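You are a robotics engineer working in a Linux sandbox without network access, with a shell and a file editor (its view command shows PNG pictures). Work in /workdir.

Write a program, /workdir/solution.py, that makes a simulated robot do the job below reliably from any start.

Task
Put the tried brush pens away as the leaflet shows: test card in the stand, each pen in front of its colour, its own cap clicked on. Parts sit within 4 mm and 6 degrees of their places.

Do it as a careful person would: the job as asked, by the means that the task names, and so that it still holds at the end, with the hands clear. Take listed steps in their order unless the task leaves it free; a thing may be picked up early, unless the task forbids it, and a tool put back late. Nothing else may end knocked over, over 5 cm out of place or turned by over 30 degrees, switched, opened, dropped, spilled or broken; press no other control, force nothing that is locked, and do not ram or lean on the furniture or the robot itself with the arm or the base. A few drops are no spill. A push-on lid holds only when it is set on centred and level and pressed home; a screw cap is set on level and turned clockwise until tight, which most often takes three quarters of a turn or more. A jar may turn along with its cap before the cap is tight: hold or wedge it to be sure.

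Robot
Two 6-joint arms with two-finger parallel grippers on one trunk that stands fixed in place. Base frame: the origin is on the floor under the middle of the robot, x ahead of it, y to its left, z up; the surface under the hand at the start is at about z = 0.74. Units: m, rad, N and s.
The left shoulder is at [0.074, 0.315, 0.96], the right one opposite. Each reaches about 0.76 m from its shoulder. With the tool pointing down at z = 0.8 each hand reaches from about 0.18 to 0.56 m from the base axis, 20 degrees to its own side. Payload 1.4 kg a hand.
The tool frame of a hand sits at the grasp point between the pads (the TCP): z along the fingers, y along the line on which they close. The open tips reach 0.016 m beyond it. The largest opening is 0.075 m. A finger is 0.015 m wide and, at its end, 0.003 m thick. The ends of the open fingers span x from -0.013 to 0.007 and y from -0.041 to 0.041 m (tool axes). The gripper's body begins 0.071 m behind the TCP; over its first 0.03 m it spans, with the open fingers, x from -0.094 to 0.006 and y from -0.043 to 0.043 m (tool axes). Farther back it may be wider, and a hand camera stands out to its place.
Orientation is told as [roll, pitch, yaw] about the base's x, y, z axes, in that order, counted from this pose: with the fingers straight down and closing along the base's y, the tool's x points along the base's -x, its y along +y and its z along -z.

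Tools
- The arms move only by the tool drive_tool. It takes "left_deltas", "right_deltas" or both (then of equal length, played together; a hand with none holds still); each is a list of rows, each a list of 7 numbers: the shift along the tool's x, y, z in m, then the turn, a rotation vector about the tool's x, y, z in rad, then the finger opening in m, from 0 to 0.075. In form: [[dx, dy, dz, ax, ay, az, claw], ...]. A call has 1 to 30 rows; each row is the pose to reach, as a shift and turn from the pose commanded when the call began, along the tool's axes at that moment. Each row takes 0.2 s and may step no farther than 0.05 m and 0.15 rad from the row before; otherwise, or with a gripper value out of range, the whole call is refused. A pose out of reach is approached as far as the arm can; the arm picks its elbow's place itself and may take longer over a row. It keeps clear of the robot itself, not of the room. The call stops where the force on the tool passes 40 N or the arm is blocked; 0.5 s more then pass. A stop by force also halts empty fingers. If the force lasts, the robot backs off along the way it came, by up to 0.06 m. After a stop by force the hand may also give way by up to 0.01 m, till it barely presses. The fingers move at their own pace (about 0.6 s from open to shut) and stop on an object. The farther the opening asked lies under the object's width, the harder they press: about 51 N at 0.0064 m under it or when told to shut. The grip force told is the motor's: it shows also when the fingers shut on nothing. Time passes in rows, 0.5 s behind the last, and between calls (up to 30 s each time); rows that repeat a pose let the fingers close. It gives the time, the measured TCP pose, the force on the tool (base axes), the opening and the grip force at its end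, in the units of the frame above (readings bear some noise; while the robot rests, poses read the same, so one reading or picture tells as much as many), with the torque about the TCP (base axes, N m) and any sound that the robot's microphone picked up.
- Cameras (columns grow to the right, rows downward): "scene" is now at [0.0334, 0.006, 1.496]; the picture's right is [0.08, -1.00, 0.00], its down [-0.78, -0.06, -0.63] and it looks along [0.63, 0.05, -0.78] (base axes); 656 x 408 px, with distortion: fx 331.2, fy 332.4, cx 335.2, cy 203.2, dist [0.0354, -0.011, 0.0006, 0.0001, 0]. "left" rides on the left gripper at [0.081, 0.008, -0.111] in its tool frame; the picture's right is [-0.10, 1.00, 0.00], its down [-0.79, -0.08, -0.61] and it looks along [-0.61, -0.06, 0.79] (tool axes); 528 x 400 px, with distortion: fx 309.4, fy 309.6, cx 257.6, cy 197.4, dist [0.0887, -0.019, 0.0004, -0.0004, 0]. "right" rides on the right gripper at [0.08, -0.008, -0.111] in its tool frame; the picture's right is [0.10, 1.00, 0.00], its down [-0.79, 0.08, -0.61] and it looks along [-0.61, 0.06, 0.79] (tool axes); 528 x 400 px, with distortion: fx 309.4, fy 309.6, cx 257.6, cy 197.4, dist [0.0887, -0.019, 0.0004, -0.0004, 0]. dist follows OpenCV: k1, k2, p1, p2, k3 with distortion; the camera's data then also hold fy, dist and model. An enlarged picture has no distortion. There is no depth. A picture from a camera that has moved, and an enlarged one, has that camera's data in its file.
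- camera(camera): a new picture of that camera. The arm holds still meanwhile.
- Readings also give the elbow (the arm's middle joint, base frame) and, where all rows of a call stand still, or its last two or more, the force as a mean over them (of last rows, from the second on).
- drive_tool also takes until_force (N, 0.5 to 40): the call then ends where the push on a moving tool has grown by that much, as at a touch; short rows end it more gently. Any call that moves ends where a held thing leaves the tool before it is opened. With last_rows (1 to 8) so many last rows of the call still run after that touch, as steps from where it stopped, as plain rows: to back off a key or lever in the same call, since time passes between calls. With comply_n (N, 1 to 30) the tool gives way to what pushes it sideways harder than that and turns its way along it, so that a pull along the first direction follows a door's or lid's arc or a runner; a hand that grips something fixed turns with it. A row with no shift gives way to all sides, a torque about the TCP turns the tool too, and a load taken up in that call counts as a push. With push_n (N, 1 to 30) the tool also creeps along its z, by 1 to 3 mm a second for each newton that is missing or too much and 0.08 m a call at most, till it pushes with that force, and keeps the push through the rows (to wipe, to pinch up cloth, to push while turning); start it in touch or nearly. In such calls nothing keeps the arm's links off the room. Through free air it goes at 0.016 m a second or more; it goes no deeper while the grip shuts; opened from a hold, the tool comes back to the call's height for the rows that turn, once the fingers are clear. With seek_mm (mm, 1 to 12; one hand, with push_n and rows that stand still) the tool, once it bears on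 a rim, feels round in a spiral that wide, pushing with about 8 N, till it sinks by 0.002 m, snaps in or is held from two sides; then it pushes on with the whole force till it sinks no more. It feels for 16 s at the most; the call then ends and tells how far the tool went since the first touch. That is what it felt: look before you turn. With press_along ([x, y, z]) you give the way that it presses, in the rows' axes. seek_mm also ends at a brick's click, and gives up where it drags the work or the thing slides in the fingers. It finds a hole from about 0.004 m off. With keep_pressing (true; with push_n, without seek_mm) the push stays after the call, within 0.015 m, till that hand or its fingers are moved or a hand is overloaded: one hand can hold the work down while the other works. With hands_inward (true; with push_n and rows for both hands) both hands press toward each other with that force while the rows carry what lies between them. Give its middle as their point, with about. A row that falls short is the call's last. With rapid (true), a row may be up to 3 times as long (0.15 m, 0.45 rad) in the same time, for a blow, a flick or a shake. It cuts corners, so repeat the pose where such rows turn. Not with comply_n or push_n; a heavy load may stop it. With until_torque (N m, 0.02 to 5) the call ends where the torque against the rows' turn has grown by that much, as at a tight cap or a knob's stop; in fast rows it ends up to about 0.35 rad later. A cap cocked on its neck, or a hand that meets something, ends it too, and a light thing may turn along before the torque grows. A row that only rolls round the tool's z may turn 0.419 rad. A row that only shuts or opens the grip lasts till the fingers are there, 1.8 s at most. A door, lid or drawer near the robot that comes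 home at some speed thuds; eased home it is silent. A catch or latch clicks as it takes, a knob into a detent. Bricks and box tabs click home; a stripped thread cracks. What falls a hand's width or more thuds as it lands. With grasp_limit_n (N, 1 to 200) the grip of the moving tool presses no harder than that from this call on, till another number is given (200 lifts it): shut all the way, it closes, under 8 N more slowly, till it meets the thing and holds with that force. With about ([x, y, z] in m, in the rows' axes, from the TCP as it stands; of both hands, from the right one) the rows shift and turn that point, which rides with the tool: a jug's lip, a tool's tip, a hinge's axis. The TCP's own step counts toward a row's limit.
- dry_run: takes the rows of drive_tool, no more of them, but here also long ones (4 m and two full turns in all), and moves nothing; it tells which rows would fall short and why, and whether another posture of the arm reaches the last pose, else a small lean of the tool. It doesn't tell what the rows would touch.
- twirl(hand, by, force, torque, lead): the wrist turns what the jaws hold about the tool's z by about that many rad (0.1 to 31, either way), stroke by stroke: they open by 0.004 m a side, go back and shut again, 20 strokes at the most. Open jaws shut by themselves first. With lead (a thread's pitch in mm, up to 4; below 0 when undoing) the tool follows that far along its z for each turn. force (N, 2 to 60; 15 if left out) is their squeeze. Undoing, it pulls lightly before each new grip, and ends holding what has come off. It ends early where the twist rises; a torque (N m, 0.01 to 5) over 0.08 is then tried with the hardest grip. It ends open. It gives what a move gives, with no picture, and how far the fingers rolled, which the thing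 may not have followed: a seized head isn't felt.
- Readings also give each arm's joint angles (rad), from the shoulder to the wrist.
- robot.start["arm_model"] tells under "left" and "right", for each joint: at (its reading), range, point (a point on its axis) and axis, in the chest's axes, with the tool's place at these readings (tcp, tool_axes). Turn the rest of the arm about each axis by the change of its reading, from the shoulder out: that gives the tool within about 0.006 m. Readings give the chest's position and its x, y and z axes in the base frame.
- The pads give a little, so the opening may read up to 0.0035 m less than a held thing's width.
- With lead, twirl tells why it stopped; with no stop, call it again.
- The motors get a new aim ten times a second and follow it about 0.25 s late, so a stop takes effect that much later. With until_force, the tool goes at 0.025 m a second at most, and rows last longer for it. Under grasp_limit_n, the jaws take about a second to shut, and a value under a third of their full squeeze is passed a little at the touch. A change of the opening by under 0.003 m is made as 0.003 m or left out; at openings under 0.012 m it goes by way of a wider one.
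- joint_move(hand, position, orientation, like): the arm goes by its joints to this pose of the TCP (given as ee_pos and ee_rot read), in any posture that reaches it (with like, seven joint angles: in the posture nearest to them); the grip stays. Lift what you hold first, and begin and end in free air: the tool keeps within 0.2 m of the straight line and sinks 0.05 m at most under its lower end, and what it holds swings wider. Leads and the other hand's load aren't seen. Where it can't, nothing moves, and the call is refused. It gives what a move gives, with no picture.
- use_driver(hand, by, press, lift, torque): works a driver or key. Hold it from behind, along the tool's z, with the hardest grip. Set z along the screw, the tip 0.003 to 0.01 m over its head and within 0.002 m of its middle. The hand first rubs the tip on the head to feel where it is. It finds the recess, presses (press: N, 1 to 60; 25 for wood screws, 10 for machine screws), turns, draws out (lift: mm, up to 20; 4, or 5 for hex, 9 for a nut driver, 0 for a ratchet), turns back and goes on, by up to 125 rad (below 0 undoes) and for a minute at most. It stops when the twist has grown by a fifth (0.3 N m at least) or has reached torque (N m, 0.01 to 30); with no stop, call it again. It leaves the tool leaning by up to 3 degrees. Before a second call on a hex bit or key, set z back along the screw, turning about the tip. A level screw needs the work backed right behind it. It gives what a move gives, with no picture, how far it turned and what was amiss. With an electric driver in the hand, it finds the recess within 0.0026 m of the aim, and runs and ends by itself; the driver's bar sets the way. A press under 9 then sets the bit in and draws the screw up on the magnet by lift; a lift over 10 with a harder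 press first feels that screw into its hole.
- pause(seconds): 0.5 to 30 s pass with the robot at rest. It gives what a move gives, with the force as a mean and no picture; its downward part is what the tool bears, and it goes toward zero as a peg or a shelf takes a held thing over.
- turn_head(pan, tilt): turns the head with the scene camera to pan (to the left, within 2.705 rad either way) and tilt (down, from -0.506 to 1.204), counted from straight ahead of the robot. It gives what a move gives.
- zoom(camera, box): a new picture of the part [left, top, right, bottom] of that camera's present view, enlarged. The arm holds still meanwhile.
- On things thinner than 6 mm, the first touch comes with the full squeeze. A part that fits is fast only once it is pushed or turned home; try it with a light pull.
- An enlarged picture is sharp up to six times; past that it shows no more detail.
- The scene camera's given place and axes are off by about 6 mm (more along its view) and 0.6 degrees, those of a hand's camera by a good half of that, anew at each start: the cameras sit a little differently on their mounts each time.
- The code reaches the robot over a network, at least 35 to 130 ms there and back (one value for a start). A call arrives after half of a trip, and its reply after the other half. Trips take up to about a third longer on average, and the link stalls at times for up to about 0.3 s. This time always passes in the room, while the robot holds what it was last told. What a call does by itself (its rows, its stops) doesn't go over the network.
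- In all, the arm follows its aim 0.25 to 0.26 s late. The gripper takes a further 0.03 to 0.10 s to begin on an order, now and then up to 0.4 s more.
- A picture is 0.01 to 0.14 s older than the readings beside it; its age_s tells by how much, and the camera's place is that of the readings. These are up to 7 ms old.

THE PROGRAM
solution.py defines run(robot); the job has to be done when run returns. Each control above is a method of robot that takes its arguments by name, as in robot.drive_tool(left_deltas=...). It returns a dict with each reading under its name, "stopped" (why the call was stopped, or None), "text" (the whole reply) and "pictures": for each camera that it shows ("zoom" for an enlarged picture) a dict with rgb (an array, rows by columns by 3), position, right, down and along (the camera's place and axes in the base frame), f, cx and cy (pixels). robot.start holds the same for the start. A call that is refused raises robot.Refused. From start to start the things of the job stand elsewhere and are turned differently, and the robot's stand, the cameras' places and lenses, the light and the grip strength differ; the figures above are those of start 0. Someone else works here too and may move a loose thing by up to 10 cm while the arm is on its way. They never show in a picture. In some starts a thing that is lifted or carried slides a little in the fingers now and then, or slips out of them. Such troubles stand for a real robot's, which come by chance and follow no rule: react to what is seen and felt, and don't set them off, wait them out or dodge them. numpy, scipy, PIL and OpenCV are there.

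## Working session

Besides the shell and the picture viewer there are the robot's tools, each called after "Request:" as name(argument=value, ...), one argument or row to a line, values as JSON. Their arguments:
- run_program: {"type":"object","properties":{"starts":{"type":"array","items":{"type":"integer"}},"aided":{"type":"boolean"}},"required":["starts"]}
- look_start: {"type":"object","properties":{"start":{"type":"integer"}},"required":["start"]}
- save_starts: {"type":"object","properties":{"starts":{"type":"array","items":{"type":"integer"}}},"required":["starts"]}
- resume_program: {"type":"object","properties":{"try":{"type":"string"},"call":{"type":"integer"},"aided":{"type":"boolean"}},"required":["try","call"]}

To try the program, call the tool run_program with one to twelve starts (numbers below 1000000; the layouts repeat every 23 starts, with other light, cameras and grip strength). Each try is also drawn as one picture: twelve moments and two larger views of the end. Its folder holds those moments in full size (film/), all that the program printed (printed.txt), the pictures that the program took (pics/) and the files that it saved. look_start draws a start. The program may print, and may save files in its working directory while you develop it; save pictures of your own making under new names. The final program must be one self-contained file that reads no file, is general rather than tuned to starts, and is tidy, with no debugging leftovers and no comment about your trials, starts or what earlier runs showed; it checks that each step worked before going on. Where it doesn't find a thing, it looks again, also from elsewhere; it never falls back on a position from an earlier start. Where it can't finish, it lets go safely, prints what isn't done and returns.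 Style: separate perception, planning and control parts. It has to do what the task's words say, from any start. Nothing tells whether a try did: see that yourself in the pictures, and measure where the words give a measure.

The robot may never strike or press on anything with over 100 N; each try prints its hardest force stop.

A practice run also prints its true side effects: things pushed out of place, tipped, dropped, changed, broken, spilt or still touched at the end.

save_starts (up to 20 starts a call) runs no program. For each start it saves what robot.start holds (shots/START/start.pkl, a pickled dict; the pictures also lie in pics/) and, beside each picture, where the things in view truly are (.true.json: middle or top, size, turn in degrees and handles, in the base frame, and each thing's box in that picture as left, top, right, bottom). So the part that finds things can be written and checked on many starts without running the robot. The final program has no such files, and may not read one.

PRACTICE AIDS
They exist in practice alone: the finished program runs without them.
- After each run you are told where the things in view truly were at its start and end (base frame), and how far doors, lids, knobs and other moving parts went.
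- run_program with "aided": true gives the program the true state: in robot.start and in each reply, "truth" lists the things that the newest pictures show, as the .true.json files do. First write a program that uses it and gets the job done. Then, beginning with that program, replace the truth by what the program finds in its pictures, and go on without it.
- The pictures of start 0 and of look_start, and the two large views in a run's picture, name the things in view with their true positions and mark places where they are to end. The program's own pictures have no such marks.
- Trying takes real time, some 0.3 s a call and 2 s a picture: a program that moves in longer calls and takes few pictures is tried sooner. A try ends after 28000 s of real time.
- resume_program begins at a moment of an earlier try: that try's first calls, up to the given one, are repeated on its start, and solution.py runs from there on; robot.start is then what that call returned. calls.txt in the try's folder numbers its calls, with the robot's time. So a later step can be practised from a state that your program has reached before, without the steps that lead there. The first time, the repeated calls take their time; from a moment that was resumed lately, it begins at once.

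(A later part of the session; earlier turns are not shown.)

View /tmp/ends.png

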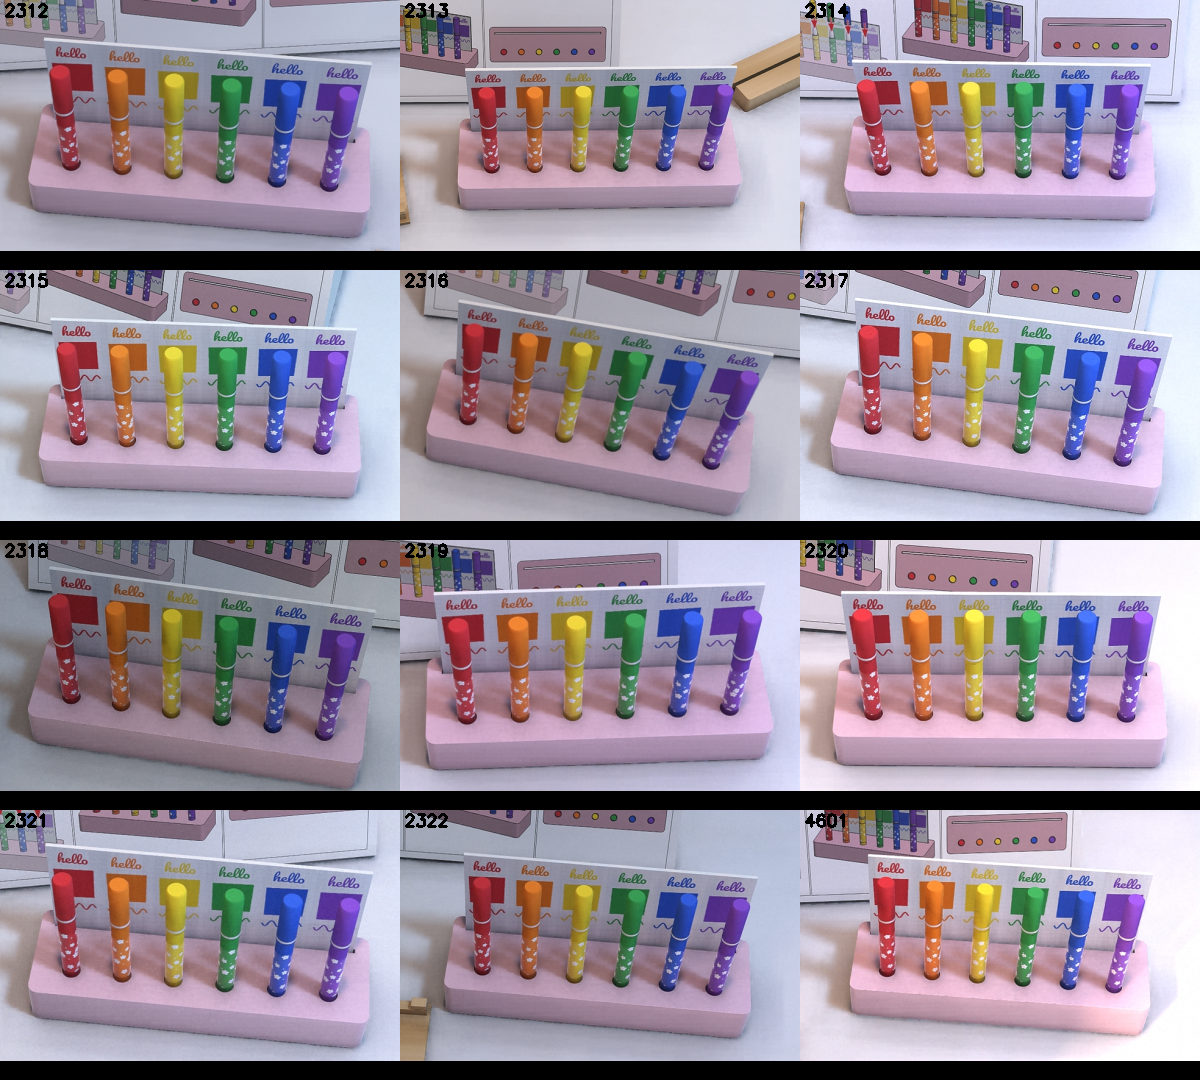

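Request:
run_program(
  starts=[7919,15485,32452,86028,104729,224737,350377,479909,611953,746773,882377,999331],
  aided=false,
)

```text
start 7919: the program ran to its end; ended at 1244 s after 673 calls; force stops 0; side effects: none; picture: runs/032_start7919/film.png
truly, at the start (base frame, m): pen test card middle [0.62, -0.354, 0.808], turned -109.0 degrees; red brush pen middle [0.493, 0.3, 0.76], turned -70.0 degrees; orange brush pen middle [0.549, 0.15, 0.76], turned -70.0 degrees; yellow brush pen middle [0.521, 0.225, 0.76], turned -70.0 degrees; green brush pen middle [0.479, 0.338, 0.76], turned -70.0 degrees; blue brush pen middle [0.535, 0.188, 0.76], turned -70.0 degrees; purple brush pen middle [0.507, 0.263, 0.76], turned -70.0 degrees; red pen cap middle [0.371, -0.272, 0.756], turned -133.0 degrees; orange pen cap middle [0.447, -0.219, 0.77], turned -102.0 degrees; yellow pen cap middle [0.398, -0.208, 0.77], turned -102.0 degrees; green pen cap middle [0.488, -0.394, 0.748], turned -161.0 degrees; blue pen cap middle [0.409, -0.159, 0.77], turned -102.0 degrees; purple pen cap middle [0.458, -0.17, 0.77], turned -102.0 degrees; wooden peg board middle [0.423, -0.213, 0.75], turned -102.0 degrees; notched pen rest middle [0.497, 0.238, 0.749], turned -70.0 degrees; pink pen stand middle [0.55, -0.07, 0.76], turned -90.0 degrees
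truly, at the end (base frame, m): pen test card middle [0.58, -0.069, 0.813], turned -90.0 degrees; red brush pen middle [0.532, 0.035, 0.817], turned -151.0 degrees; orange brush pen middle [0.532, -0.007, 0.817], turned -168.0 degrees; yellow brush pen middle [0.532, -0.049, 0.817], turned -142.0 degrees; green brush pen middle [0.532, -0.091, 0.817], turned -154.0 degrees; blue brush pen middle [0.532, -0.133, 0.817], turned -124.0 degrees; purple brush pen middle [0.532, -0.175, 0.817], turned -94.0 degrees; red pen cap middle [0.532, 0.035, 0.87], turned -1.0 degrees; orange pen cap middle [0.532, -0.007, 0.87], turned 152.0 degrees; yellow pen cap middle [0.532, -0.049, 0.87], turned -176.0 degrees; green pen cap middle [0.532, -0.091, 0.87], turned -60.0 degrees; blue pen cap middle [0.532, -0.133, 0.87], turned 109.0 degrees; purple pen cap middle [0.532, -0.175, 0.87], turned 139.0 degrees; wooden peg board middle [0.419, -0.214, 0.75], turned -102.0 degrees

start 15485: the program ran to its end; ended at 1384 s after 731 calls; force stops 0; side effects: none; picture: runs/032_start15485/film.png
truly, at the start (base frame, m): pen test card middle [0.776, -0.126, 0.808], turned -63.0 degrees; red brush pen middle [0.57, 0.463, 0.76], turned -119.0 degrees; orange brush pen middle [0.493, 0.323, 0.76], turned -119.0 degrees; yellow brush pen middle [0.532, 0.393, 0.76], turned -119.0 degrees; green brush pen middle [0.59, 0.498, 0.76], turned -119.0 degrees; blue brush pen middle [0.512, 0.358, 0.76], turned -119.0 degrees; purple brush pen middle [0.551, 0.428, 0.76], turned -119.0 degrees; red pen cap middle [0.584, -0.192, 0.748], turned -42.0 degrees; orange pen cap middle [0.46, -0.026, 0.77], turned -96.0 degrees; yellow pen cap middle [0.41,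 -0.021, 0.77], turned -96.0 degrees; green pen cap middle [0.455, -0.075, 0.77], turned -96.0 degrees; blue pen cap middle [0.386, 0.061, 0.748], turned 113.0 degrees; purple pen cap middle [0.465, 0.024, 0.77], turned -96.0 degrees; notched pen rest middle [0.526, 0.419, 0.749], turned -119.0 degrees
truly, at the end (base frame, m): pen test card middle [0.629, 0.131, 0.813], turned -90.0 degrees; red brush pen middle [0.581, 0.235, 0.817], turned -142.0 degrees; orange brush pen middle [0.581, 0.194, 0.817], turned -154.0 degrees; yellow brush pen middle [0.582, 0.151, 0.817], turned -151.0 degrees; green brush pen middle [0.582, 0.11, 0.817], turned -157.0 degrees; blue brush pen middle [0.582, 0.067, 0.817], turned -168.0 degrees; purple brush pen middle [0.582, 0.025, 0.817], turned -153.0 degrees; red pen cap middle [0.581, 0.235, 0.87], turned 148.0 degrees; orange pen cap middle [0.581, 0.194, 0.87], turned 37.0 degrees; yellow pen cap middle [0.582, 0.151, 0.87], turned -36.0 degrees; green pen cap middle [0.582, 0.11, 0.87], turned -35.0 degrees; blue pen cap middle [0.582, 0.067, 0.87], turned 12.0 degrees; purple pen cap middle [0.582, 0.025, 0.87], turned -67.0 degrees; notched pen rest middle [0.527, 0.421, 0.749], turned -119.0 degrees

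start 32452: the program ran to its end; ended at 1272 s after 710 calls; force stops 0; side effects: none; picture: runs/032_start32452/film.png
truly, at the start (base frame, m): pen test card middle [0.723, -0.354, 0.808], turned -78.0 degrees; red brush pen middle [0.528, 0.323, 0.76], turned -88.0 degrees; orange brush pen middle [0.534, 0.163, 0.76], turned -88.0 degrees; yellow brush pen middle [0.531, 0.243, 0.76], turned -88.0 degrees; green brush pen middle [0.527, 0.363, 0.76], turned -88.0 degrees; blue brush pen middle [0.533, 0.203, 0.76], turned -88.0 degrees; purple brush pen middle [0.53, 0.283, 0.76], turned -88.0 degrees; red pen cap middle [0.375, -0.217, 0.77], turned -86.0 degrees; orange pen cap middle [0.433, -0.147, 0.756], turned 160.0 degrees; yellow pen cap middle [0.371, -0.167, 0.77], turned -86.0 degrees; green pen cap middle [0.424, -0.213, 0.77], turned -86.0 degrees; blue pen cap middle [0.367, -0.117, 0.77], turned -86.0 degrees; purple pen cap middle [0.417, -0.113, 0.77], turned -86.0 degrees; wooden peg board middle [0.396, -0.165, 0.75], turned -86.0 degrees; pink pen stand middle [0.6, -0.02, 0.76], turned -90.0 degrees; notched pen rest middle [0.513, 0.262, 0.749], turned -88.0 degrees
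truly, at the end (base frame, m): pen test card middle [0.629, -0.021, 0.813], turned -90.0 degrees; red brush pen middle [0.582, 0.085, 0.817], turned 175.0 degrees; orange brush pen middle [0.582, 0.043, 0.817], turned -136.0 degrees; yellow brush pen middle [0.583, 0.001, 0.817], turned -169.0 degrees; green brush pen middle [0.582, -0.041, 0.817], turned 177.0 degrees; blue brush pen middle [0.582, -0.083, 0.817], turned -169.0 degrees; purple brush pen middle [0.581, -0.126, 0.817], turned -169.0 degrees; red pen cap middle [0.582, 0.085, 0.87], turned -11.0 degrees; orange pen cap middle [0.582, 0.043, 0.87], turned 74.0 degrees; yellow pen cap middle [0.583, 0.001, 0.87], turned 169.0 degrees; green pen cap middle [0.582, -0.041, 0.87], turned 169.0 degrees; blue pen cap middle [0.582, -0.083, 0.87], turned 152.0 degrees; purple pen cap middle [0.581, -0.126, 0.87], turned -178.0 degrees

start 86028: the program ran to its end; ended at 1210 s after 650 calls; force stops 0; side effects: none; picture: runs/032_start86028/film.png
truly, at the start (base frame, m): pen test card middle [0.697, -0.275, 0.808], turned -122.0 degrees; red brush pen middle [0.401, 0.388, 0.76], turned -66.0 degrees; orange brush pen middle [0.467, 0.242, 0.76], turned -66.0 degrees; yellow brush pen middle [0.434, 0.315, 0.76], turned -66.0 degrees; green brush pen middle [0.385, 0.424, 0.76], turned -66.0 degrees; blue brush pen middle [0.451, 0.278, 0.76], turned -66.0 degrees; purple brush pen middle [0.418, 0.351, 0.76], turned -66.0 degrees; red pen cap middle [0.363, -0.245, 0.77], turned -121.0 degrees; orange pen cap middle [0.432, -0.228, 0.77], turned -121.0 degrees; yellow pen cap middle [0.389, -0.202, 0.77], turned -121.0 degrees; green pen cap middle [0.406, -0.271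, 0.77], turned -121.0 degrees; blue pen cap middle [0.426, -0.149, 0.755], turned -163.0 degrees; purple pen cap middle [0.458, -0.185, 0.77], turned -121.0 degrees; wooden peg board middle [0.411, -0.215, 0.75], turned -121.0 degrees; notched pen rest middle [0.41, 0.326, 0.749], turned -66.0 degrees; pink pen stand middle [0.55, 0.03, 0.76], turned -90.0 degrees
truly, at the end (base frame, m): pen test card middle [0.577, 0.03, 0.813], turned -90.0 degrees; red brush pen middle [0.532, 0.135, 0.817], turned -169.0 degrees; orange brush pen middle [0.532, 0.093, 0.817], turned -169.0 degrees; yellow brush pen middle [0.532, 0.051, 0.817], turned -168.0 degrees; green brush pen middle [0.532, 0.009, 0.817], turned -153.0 degrees; blue brush pen middle [0.532, -0.033, 0.817], turned 174.0 degrees; purple brush pen middle [0.532, -0.075, 0.817], turned -95.0 degrees; red pen cap middle [0.532, 0.135, 0.87], turned -140.0 degrees; orange pen cap middle [0.532, 0.093, 0.87], turned 12.0 degrees; yellow pen cap middle [0.532, 0.051, 0.87], turned -138.0 degrees; green pen cap middle [0.532, 0.009, 0.87], turned -137.0 degrees; blue pen cap middle [0.532, -0.033, 0.87], turned -133.0 degrees; purple pen cap middle [0.532, -0.075, 0.87], turned -125.0 degrees; notched pen rest middle [0.414, 0.318, 0.749], turned -66.0 degrees; wooden peg board middle [0.399, -0.224, 0.75], turned -127.0 degrees

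start 104729: the program ran to its end; ended at 1211 s after 670 calls; force stops 0; side effects: none; picture: runs/032_start104729/film.png
truly, at the start (base frame, m): pen test card middle [0.798, -0.316, 0.808], turned -118.0 degrees; red brush pen middle [0.571, 0.382, 0.76], turned -98.0 degrees; orange brush pen middle [0.549, 0.224, 0.76], turned -98.0 degrees; yellow brush pen middle [0.56, 0.303, 0.76], turned -98.0 degrees; green brush pen middle [0.577, 0.422, 0.76], turned -98.0 degrees; blue brush pen middle [0.555, 0.263, 0.76], turned -98.0 degrees; purple brush pen middle [0.566, 0.343, 0.76], turned -98.0 degrees; red pen cap middle [0.458, -0.268, 0.755], turned -129.0 degrees; orange pen cap middle [0.544, -0.297, 0.755], turned -67.0 degrees; yellow pen cap middle [0.489, -0.246, 0.77], turned -121.0 degrees; green pen cap middle [0.517, -0.325, 0.755], turned 178.0 degrees; blue pen cap middle [0.515, -0.204, 0.77], turned -121.0 degrees; purple pen cap middle [0.558, -0.23, 0.77], turned -121.0 degrees; notched pen rest middle [0.545, 0.325, 0.749], turned -98.0 degrees; wooden peg board middle [0.511, -0.259, 0.75], turned -121.0 degrees
truly, at the end (base frame, m): pen test card middle [0.629, -0.021, 0.813], turned -90.0 degrees; red brush pen middle [0.582, 0.084, 0.817], turned -168.0 degrees; orange brush pen middle [0.582, 0.043, 0.817], turned -152.0 degrees; yellow brush pen middle [0.582, 0.001, 0.817], turned -168.0 degrees; green brush pen middle [0.582, -0.041, 0.817], turned -153.0 degrees; blue brush pen middle [0.582, -0.083, 0.817], turned -169.0 degrees; purple brush pen middle [0.581, -0.125, 0.817], turned -169.0 degrees; red pen cap middle [0.582, 0.084, 0.87], turned -30.0 degrees; orange pen cap middle [0.582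, 0.043, 0.87], turned 90.0 degrees; yellow pen cap middle [0.582, 0.001, 0.87], turned 165.0 degrees; green pen cap middle [0.582, -0.041, 0.87], turned -92.0 degrees; blue pen cap middle [0.582, -0.083, 0.87], turned -166.0 degrees; purple pen cap middle [0.581, -0.125, 0.87], turned -151.0 degrees

start 224737: the program ran to its end; ended at 1243 s after 680 calls; force stops 0; side effects: none; picture: runs/032_start224737/film.png
truly, at the start (base frame, m): pen test card middle [0.72, -0.322, 0.808], turned -103.0 degrees; red brush pen middle [0.525, 0.34, 0.76], turned -105.0 degrees; orange brush pen middle [0.484, 0.185, 0.76], turned -105.0 degrees; yellow brush pen middle [0.504, 0.263, 0.76], turned -105.0 degrees; green brush pen middle [0.535, 0.379, 0.76], turned -105.0 degrees; blue brush pen middle [0.494, 0.224, 0.76], turned -105.0 degrees; purple brush pen middle [0.515, 0.301, 0.76], turned -105.0 degrees; red pen cap middle [0.431, -0.242, 0.755], turned 97.0 degrees; orange pen cap middle [0.468, -0.179, 0.77], turned -89.0 degrees; yellow pen cap middle [0.419, -0.196, 0.756], turned 116.0 degrees; green pen cap middle [0.468, -0.229, 0.77], turned -89.0 degrees; blue pen cap middle [0.417, -0.13, 0.77], turned -89.0 degrees; purple pen cap middle [0.476, -0.112, 0.755], turned 17.0 degrees; notched pen rest middle [0.492, 0.287, 0.749], turned -105.0 degrees; wooden peg board middle [0.443, -0.18, 0.75], turned -89.0 degrees
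truly, at the end (base frame, m): pen test card middle [0.578, -0.02, 0.813], turned -90.0 degrees; red brush pen middle [0.532, 0.086, 0.817], turned -156.0 degrees; orange brush pen middle [0.532, 0.043, 0.817], turned 176.0 degrees; yellow brush pen middle [0.532, 0.001, 0.817], turned -169.0 degrees; green brush pen middle [0.532, -0.041, 0.817], turned -154.0 degrees; blue brush pen middle [0.532, -0.083, 0.817], turned -154.0 degrees; purple brush pen middle [0.532, -0.125, 0.817], turned -96.0 degrees; red pen cap middle [0.532, 0.086, 0.87], turned -41.0 degrees; orange pen cap middle [0.532, 0.043, 0.87], turned -104.0 degrees; yellow pen cap middle [0.532, 0.001, 0.87], turned 89.0 degrees; green pen cap middle [0.532, -0.041, 0.87], turned -149.0 degrees; blue pen cap middle [0.532, -0.083, 0.87], turned -103.0 degrees; purple pen cap middle [0.532, -0.125, 0.87], turned -44.0 degrees; notched pen rest middle [0.494, 0.291, 0.749], turned -105.0 degrees

start 350377: the program ran to its end; ended at 1342 s after 773 calls; force stops 0; side effects: none; picture: runs/032_start350377/film.png
truly, at the start (base frame, m): pen test card middle [0.599, -0.228, 0.808], turned -97.0 degrees; red brush pen middle [0.486, 0.455, 0.76], turned -63.0 degrees; orange brush pen middle [0.557, 0.312, 0.76], turned -63.0 degrees; yellow brush pen middle [0.522, 0.384, 0.76], turned -63.0 degrees; green brush pen middle [0.468, 0.491, 0.76], turned -63.0 degrees; blue brush pen middle [0.54, 0.348, 0.76], turned -63.0 degrees; purple brush pen middle [0.504, 0.42, 0.76], turned -63.0 degrees; red pen cap middle [0.452, -0.287, 0.77], turned -57.0 degrees; orange pen cap middle [0.471, -0.199, 0.755], turned -90.0 degrees; yellow pen cap middle [0.425, -0.245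, 0.77], turned -57.0 degrees; green pen cap middle [0.502, -0.269, 0.756], turned 118.0 degrees; blue pen cap middle [0.349, -0.279, 0.748], turned -127.0 degrees; purple pen cap middle [0.44, -0.176, 0.77], turned -57.0 degrees; pink pen stand middle [0.55, 0.08, 0.76], turned -90.0 degrees; notched pen rest middle [0.497, 0.394, 0.749], turned -63.0 degrees; wooden peg board middle [0.446, -0.232, 0.75], turned -57.0 degrees
truly, at the end (base frame, m): pen test card middle [0.576, 0.079, 0.813], turned -90.0 degrees; red brush pen middle [0.532, 0.185, 0.817], turned -169.0 degrees; orange brush pen middle [0.532, 0.143, 0.817], turned -169.0 degrees; yellow brush pen middle [0.532, 0.101, 0.817], turned -169.0 degrees; green brush pen middle [0.532, 0.059, 0.817], turned 180.0 degrees; blue brush pen middle [0.533, 0.018, 0.817], turned -152.0 degrees; purple brush pen middle [0.532, -0.025, 0.817], turned -93.0 degrees; red pen cap middle [0.532, 0.185, 0.87], turned 61.0 degrees; orange pen cap middle [0.532, 0.143, 0.87], turned 33.0 degrees; yellow pen cap middle [0.532, 0.101, 0.87], turned -131.0 degrees; green pen cap middle [0.532, 0.059, 0.87], turned -150.0 degrees; blue pen cap middle [0.533, 0.018, 0.87], turned -13.0 degrees; purple pen cap middle [0.532, -0.025, 0.87], turned -76.0 degrees; notched pen rest middle [0.501, 0.388, 0.749], turned -63.0 degrees; wooden peg board middle [0.439, -0.233, 0.75], turned -53.0 degrees

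start 479909: the program ran to its end; ended at 1270 s after 704 calls; force stops 0; side effects: none; picture: runs/032_start479909/film.png
truly, at the start (base frame, m): pen test card middle [0.596, -0.311, 0.808], turned -97.0 degrees; red brush pen middle [0.483, 0.395, 0.76], turned -88.0 degrees; orange brush pen middle [0.49, 0.235, 0.76], turned -88.0 degrees; yellow brush pen middle [0.486, 0.315, 0.76], turned -88.0 degrees; green brush pen middle [0.481, 0.435, 0.76], turned -88.0 degrees; blue brush pen middle [0.488, 0.275, 0.76], turned -88.0 degrees; purple brush pen middle [0.484, 0.355, 0.76], turned -88.0 degrees; red pen cap middle [0.363, -0.193, 0.77], turned -91.0 degrees; orange pen cap middle [0.414, -0.143, 0.77], turned -91.0 degrees; yellow pen cap middle [0.38, -0.164, 0.756], turned -89.0 degrees; green pen cap middle [0.413, -0.193, 0.77], turned -91.0 degrees; blue pen cap middle [0.364, -0.093, 0.77], turned -91.0 degrees; purple pen cap middle [0.418, -0.08, 0.755], turned 82.0 degrees; notched pen rest middle [0.468, 0.334, 0.749], turned -88.0 degrees; pink pen stand middle [0.55, 0.03, 0.76], turned -90.0 degrees; wooden peg board middle [0.389, -0.143, 0.75], turned -91.0 degrees
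truly, at the end (base frame, m): pen test card middle [0.58, 0.031, 0.813], turned -90.0 degrees; red brush pen middle [0.532, 0.135, 0.817], turned -153.0 degrees; orange brush pen middle [0.533, 0.092, 0.817], turned -149.0 degrees; yellow brush pen middle [0.532, 0.051, 0.817], turned -152.0 degrees; green brush pen middle [0.532, 0.009, 0.817], turned 175.0 degrees; blue brush pen middle [0.532, -0.033, 0.817], turned -168.0 degrees; purple brush pen middle [0.532, -0.075, 0.817], turned -95.0 degrees; red pen cap middle [0.532, 0.135, 0.87], turned -104.0 degrees; orange pen cap middle [0.533, 0.092, 0.87], turned -90.0 degrees; yellow pen cap middle [0.532, 0.051, 0.87], turned -15.0 degrees; green pen cap middle [0.532, 0.009, 0.87], turned -105.0 degrees; blue pen cap middle [0.532, -0.033, 0.87], turned 179.0 degrees; purple pen cap middle [0.532, -0.075, 0.87], turned 78.0 degrees; notched pen rest middle [0.468, 0.334, 0.749], turned -88.0 degrees

start 611953: the program ran to its end; ended at 1212 s after 671 calls; force stops 0; side effects: none; picture: runs/032_start611953/film.png
truly, at the start (base frame, m): pen test card middle [0.669, -0.241, 0.808], turned -116.0 degrees; red brush pen middle [0.533, 0.414, 0.76], turned -101.0 degrees; orange brush pen middle [0.503, 0.257, 0.76], turned -101.0 degrees; yellow brush pen middle [0.518, 0.335, 0.76], turned -101.0 degrees; green brush pen middle [0.541, 0.453, 0.76], turned -101.0 degrees; blue brush pen middle [0.51, 0.296, 0.76], turned -101.0 degrees; purple brush pen middle [0.525, 0.375, 0.76], turned -101.0 degrees; red pen cap middle [0.441, -0.22, 0.756], turned 150.0 degrees; orange pen cap middle [0.478, -0.17, 0.77], turned -93.0 degrees; yellow pen cap middle [0.428, -0.167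, 0.77], turned -93.0 degrees; green pen cap middle [0.476, -0.22, 0.77], turned -93.0 degrees; blue pen cap middle [0.43, -0.118, 0.77], turned -93.0 degrees; purple pen cap middle [0.562, -0.131, 0.748], turned -8.0 degrees; notched pen rest middle [0.504, 0.358, 0.749], turned -101.0 degrees; wooden peg board middle [0.453, -0.169, 0.75], turned -93.0 degrees; pink pen stand middle [0.6, 0.03, 0.76], turned -90.0 degrees
truly, at the end (base frame, m): pen test card middle [0.629, 0.03, 0.813], turned -90.0 degrees; red brush pen middle [0.582, 0.135, 0.817], turned -138.0 degrees; orange brush pen middle [0.582, 0.093, 0.817], turned 161.0 degrees; yellow brush pen middle [0.582, 0.051, 0.817], turned -139.0 degrees; green brush pen middle [0.582, 0.009, 0.817], turned -155.0 degrees; blue brush pen middle [0.582, -0.033, 0.817], turned -142.0 degrees; purple brush pen middle [0.582, -0.075, 0.817], turned -155.0 degrees; red pen cap middle [0.582, 0.135, 0.87], turned -15.0 degrees; orange pen cap middle [0.582, 0.093, 0.87], turned -91.0 degrees; yellow pen cap middle [0.582, 0.051, 0.87], turned -106.0 degrees; green pen cap middle [0.582, 0.009, 0.87], turned 177.0 degrees; blue pen cap middle [0.582, -0.033, 0.87], turned 146.0 degrees; purple pen cap middle [0.582, -0.075, 0.87], turned 166.0 degrees; notched pen rest middle [0.503, 0.352, 0.749], turned -101.0 degrees

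start 746773: the program ran to its end; ended at 1250 s after 659 calls; force stops 0; side effects: none; picture: runs/032_start746773/film.png
truly, at the start (base frame, m): pen test card middle [0.779, -0.197, 0.808], turned -120.0 degrees; red brush pen middle [0.458, 0.435, 0.76], turned -88.0 degrees; orange brush pen middle [0.465, 0.275, 0.76], turned -88.0 degrees; yellow brush pen middle [0.462, 0.355, 0.76], turned -88.0 degrees; green brush pen middle [0.457, 0.475, 0.76], turned -88.0 degrees; blue brush pen middle [0.463, 0.315, 0.76], turned -88.0 degrees; purple brush pen middle [0.46, 0.395, 0.76], turned -88.0 degrees; red pen cap middle [0.36, -0.145, 0.77], turned -90.0 degrees; orange pen cap middle [0.429, -0.095, 0.756], turned 35.0 degrees; yellow pen cap middle [0.361, -0.095, 0.77], turned -90.0 degrees; green pen cap middle [0.41, -0.145, 0.77], turned -90.0 degrees; blue pen cap middle [0.361, -0.045, 0.77], turned -90.0 degrees; purple pen cap middle [0.411, -0.045, 0.77], turned -90.0 degrees; wooden peg board middle [0.386, -0.095, 0.75], turned -90.0 degrees; notched pen rest middle [0.443, 0.375, 0.749], turned -88.0 degrees; pink pen stand middle [0.6, 0.08, 0.76], turned -90.0 degrees
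truly, at the end (base frame, m): pen test card middle [0.628, 0.081, 0.813], turned -90.0 degrees; red brush pen middle [0.582, 0.185, 0.817], turned -160.0 degrees; orange brush pen middle [0.582, 0.143, 0.817], turned -137.0 degrees; yellow brush pen middle [0.582, 0.101, 0.817], turned -146.0 degrees; green brush pen middle [0.582, 0.059, 0.817], turned -169.0 degrees; blue brush pen middle [0.582, 0.018, 0.817], turned -168.0 degrees; purple brush pen middle [0.582, -0.025, 0.817], turned 176.0 degrees; red pen cap middle [0.582, 0.185, 0.87], turned 60.0 degrees; orange pen cap middle [0.582, 0.143, 0.87], turned -33.0 degrees; yellow pen cap middle [0.582, 0.101, 0.87], turned 6.0 degrees; green pen cap middle [0.582, 0.059, 0.87], turned 14.0 degrees; blue pen cap middle [0.582, 0.018, 0.87], turned 28.0 degrees; purple pen cap middle [0.582, -0.025, 0.87], turned -136.0 degrees; notched pen rest middle [0.444, 0.371, 0.749], turned -87.0 degrees

start 882377: the program ran to its end; ended at 1309 s after 731 calls; force stops 0; side effects: none; picture: runs/032_start882377/film.png
truly, at the start (base frame, m): pen test card middle [0.739, -0.351, 0.808], turned -85.0 degrees; red brush pen middle [0.578, 0.38, 0.76], turned -79.0 degrees; orange brush pen middle [0.61, 0.223, 0.76], turned -79.0 degrees; yellow brush pen middle [0.594, 0.302, 0.76], turned -79.0 degrees; green brush pen middle [0.57, 0.419, 0.76], turned -79.0 degrees; blue brush pen middle [0.602, 0.262, 0.76], turned -79.0 degrees; purple brush pen middle [0.586, 0.341, 0.76], turned -79.0 degrees; red pen cap middle [0.492, -0.204, 0.756], turned -55.0 degrees; orange pen cap middle [0.531, -0.161, 0.77], turned -90.0 degrees; yellow pen cap middle [0.481, -0.161, 0.77], turned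 -90.0 degrees; green pen cap middle [0.531, -0.211, 0.77], turned -90.0 degrees; blue pen cap middle [0.475, -0.095, 0.756], turned -91.0 degrees; purple pen cap middle [0.521, -0.098, 0.756], turned -22.0 degrees; notched pen rest middle [0.573, 0.318, 0.749], turned -79.0 degrees
truly, at the end (base frame, m): pen test card middle [0.676, -0.02, 0.813], turned -90.0 degrees; red brush pen middle [0.632, 0.085, 0.817], turned -139.0 degrees; orange brush pen middle [0.632, 0.043, 0.817], turned 162.0 degrees; yellow brush pen middle [0.632, 0.001, 0.817], turned -151.0 degrees; green brush pen middle [0.632, -0.041, 0.817], turned -169.0 degrees; blue brush pen middle [0.631, -0.083, 0.817], turned 173.0 degrees; purple brush pen middle [0.632, -0.125, 0.817], turned -169.0 degrees; red pen cap middle [0.632, 0.085, 0.87], turned -14.0 degrees; orange pen cap middle [0.632, 0.043, 0.87], turned -105.0 degrees; yellow pen cap middle [0.632, 0.001, 0.87], turned -15.0 degrees; green pen cap middle [0.632, -0.041, 0.87], turned -152.0 degrees; blue pen cap middle [0.631, -0.083, 0.87], turned 70.0 degrees; purple pen cap middle [0.632, -0.125, 0.87], turned -166.0 degrees

start 999331: the program ran to its end; ended at 1240 s after 714 calls; force stops 0; side effects: none; picture: runs/032_start999331/film.png
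truly, at the start (base frame, m): pen test card middle [0.72, -0.322, 0.808], turned -103.0 degrees; red brush pen middle [0.525, 0.34, 0.76], turned -105.0 degrees; orange brush pen middle [0.484, 0.185, 0.76], turned -105.0 degrees; yellow brush pen middle [0.504, 0.263, 0.76], turned -105.0 degrees; green brush pen middle [0.535, 0.379, 0.76], turned -105.0 degrees; blue brush pen middle [0.494, 0.224, 0.76], turned -105.0 degrees; purple brush pen middle [0.515, 0.301, 0.76], turned -105.0 degrees; red pen cap middle [0.431, -0.242, 0.755], turned 97.0 degrees; orange pen cap middle [0.468, -0.179, 0.77], turned -89.0 degrees; yellow pen cap middle [0.419, -0.196, 0.756], turned 116.0 degrees; green pen cap middle [0.468, -0.229, 0.77], turned -89.0 degrees; blue pen cap middle [0.417, -0.13, 0.77], turned -89.0 degrees; purple pen cap middle [0.476, -0.112, 0.755], turned 17.0 degrees; notched pen rest middle [0.492, 0.287, 0.749], turned -105.0 degrees; wooden peg board middle [0.443, -0.18, 0.75], turned -89.0 degrees
truly, at the end (base frame, m): pen test card middle [0.577, -0.019, 0.813], turned -90.0 degrees; red brush pen middle [0.532, 0.085, 0.817], turned -169.0 degrees; orange brush pen middle [0.532, 0.043, 0.817], turned -152.0 degrees; yellow brush pen middle [0.532, 0.002, 0.817], turned -154.0 degrees; green brush pen middle [0.532, -0.041, 0.817], turned -171.0 degrees; blue brush pen middle [0.532, -0.083, 0.817], turned -170.0 degrees; purple brush pen middle [0.533, -0.125, 0.817], turned -80.0 degrees; red pen cap middle [0.532, 0.085, 0.87], turned -3.0 degrees; orange pen cap middle [0.532, 0.043, 0.87], turned -177.0 degrees; yellow pen cap middle [0.532, 0.002, 0.87], turned 164.0 degrees; green pen cap middle [0.532, -0.041, 0.87],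 turned -166.0 degrees; blue pen cap middle [0.532, -0.083, 0.87], turned -180.0 degrees; purple pen cap middle [0.488, -0.094, 0.748], turned 35.0 degrees
Not done: the purple cap is not in its place (no way to take the purple cap).
```

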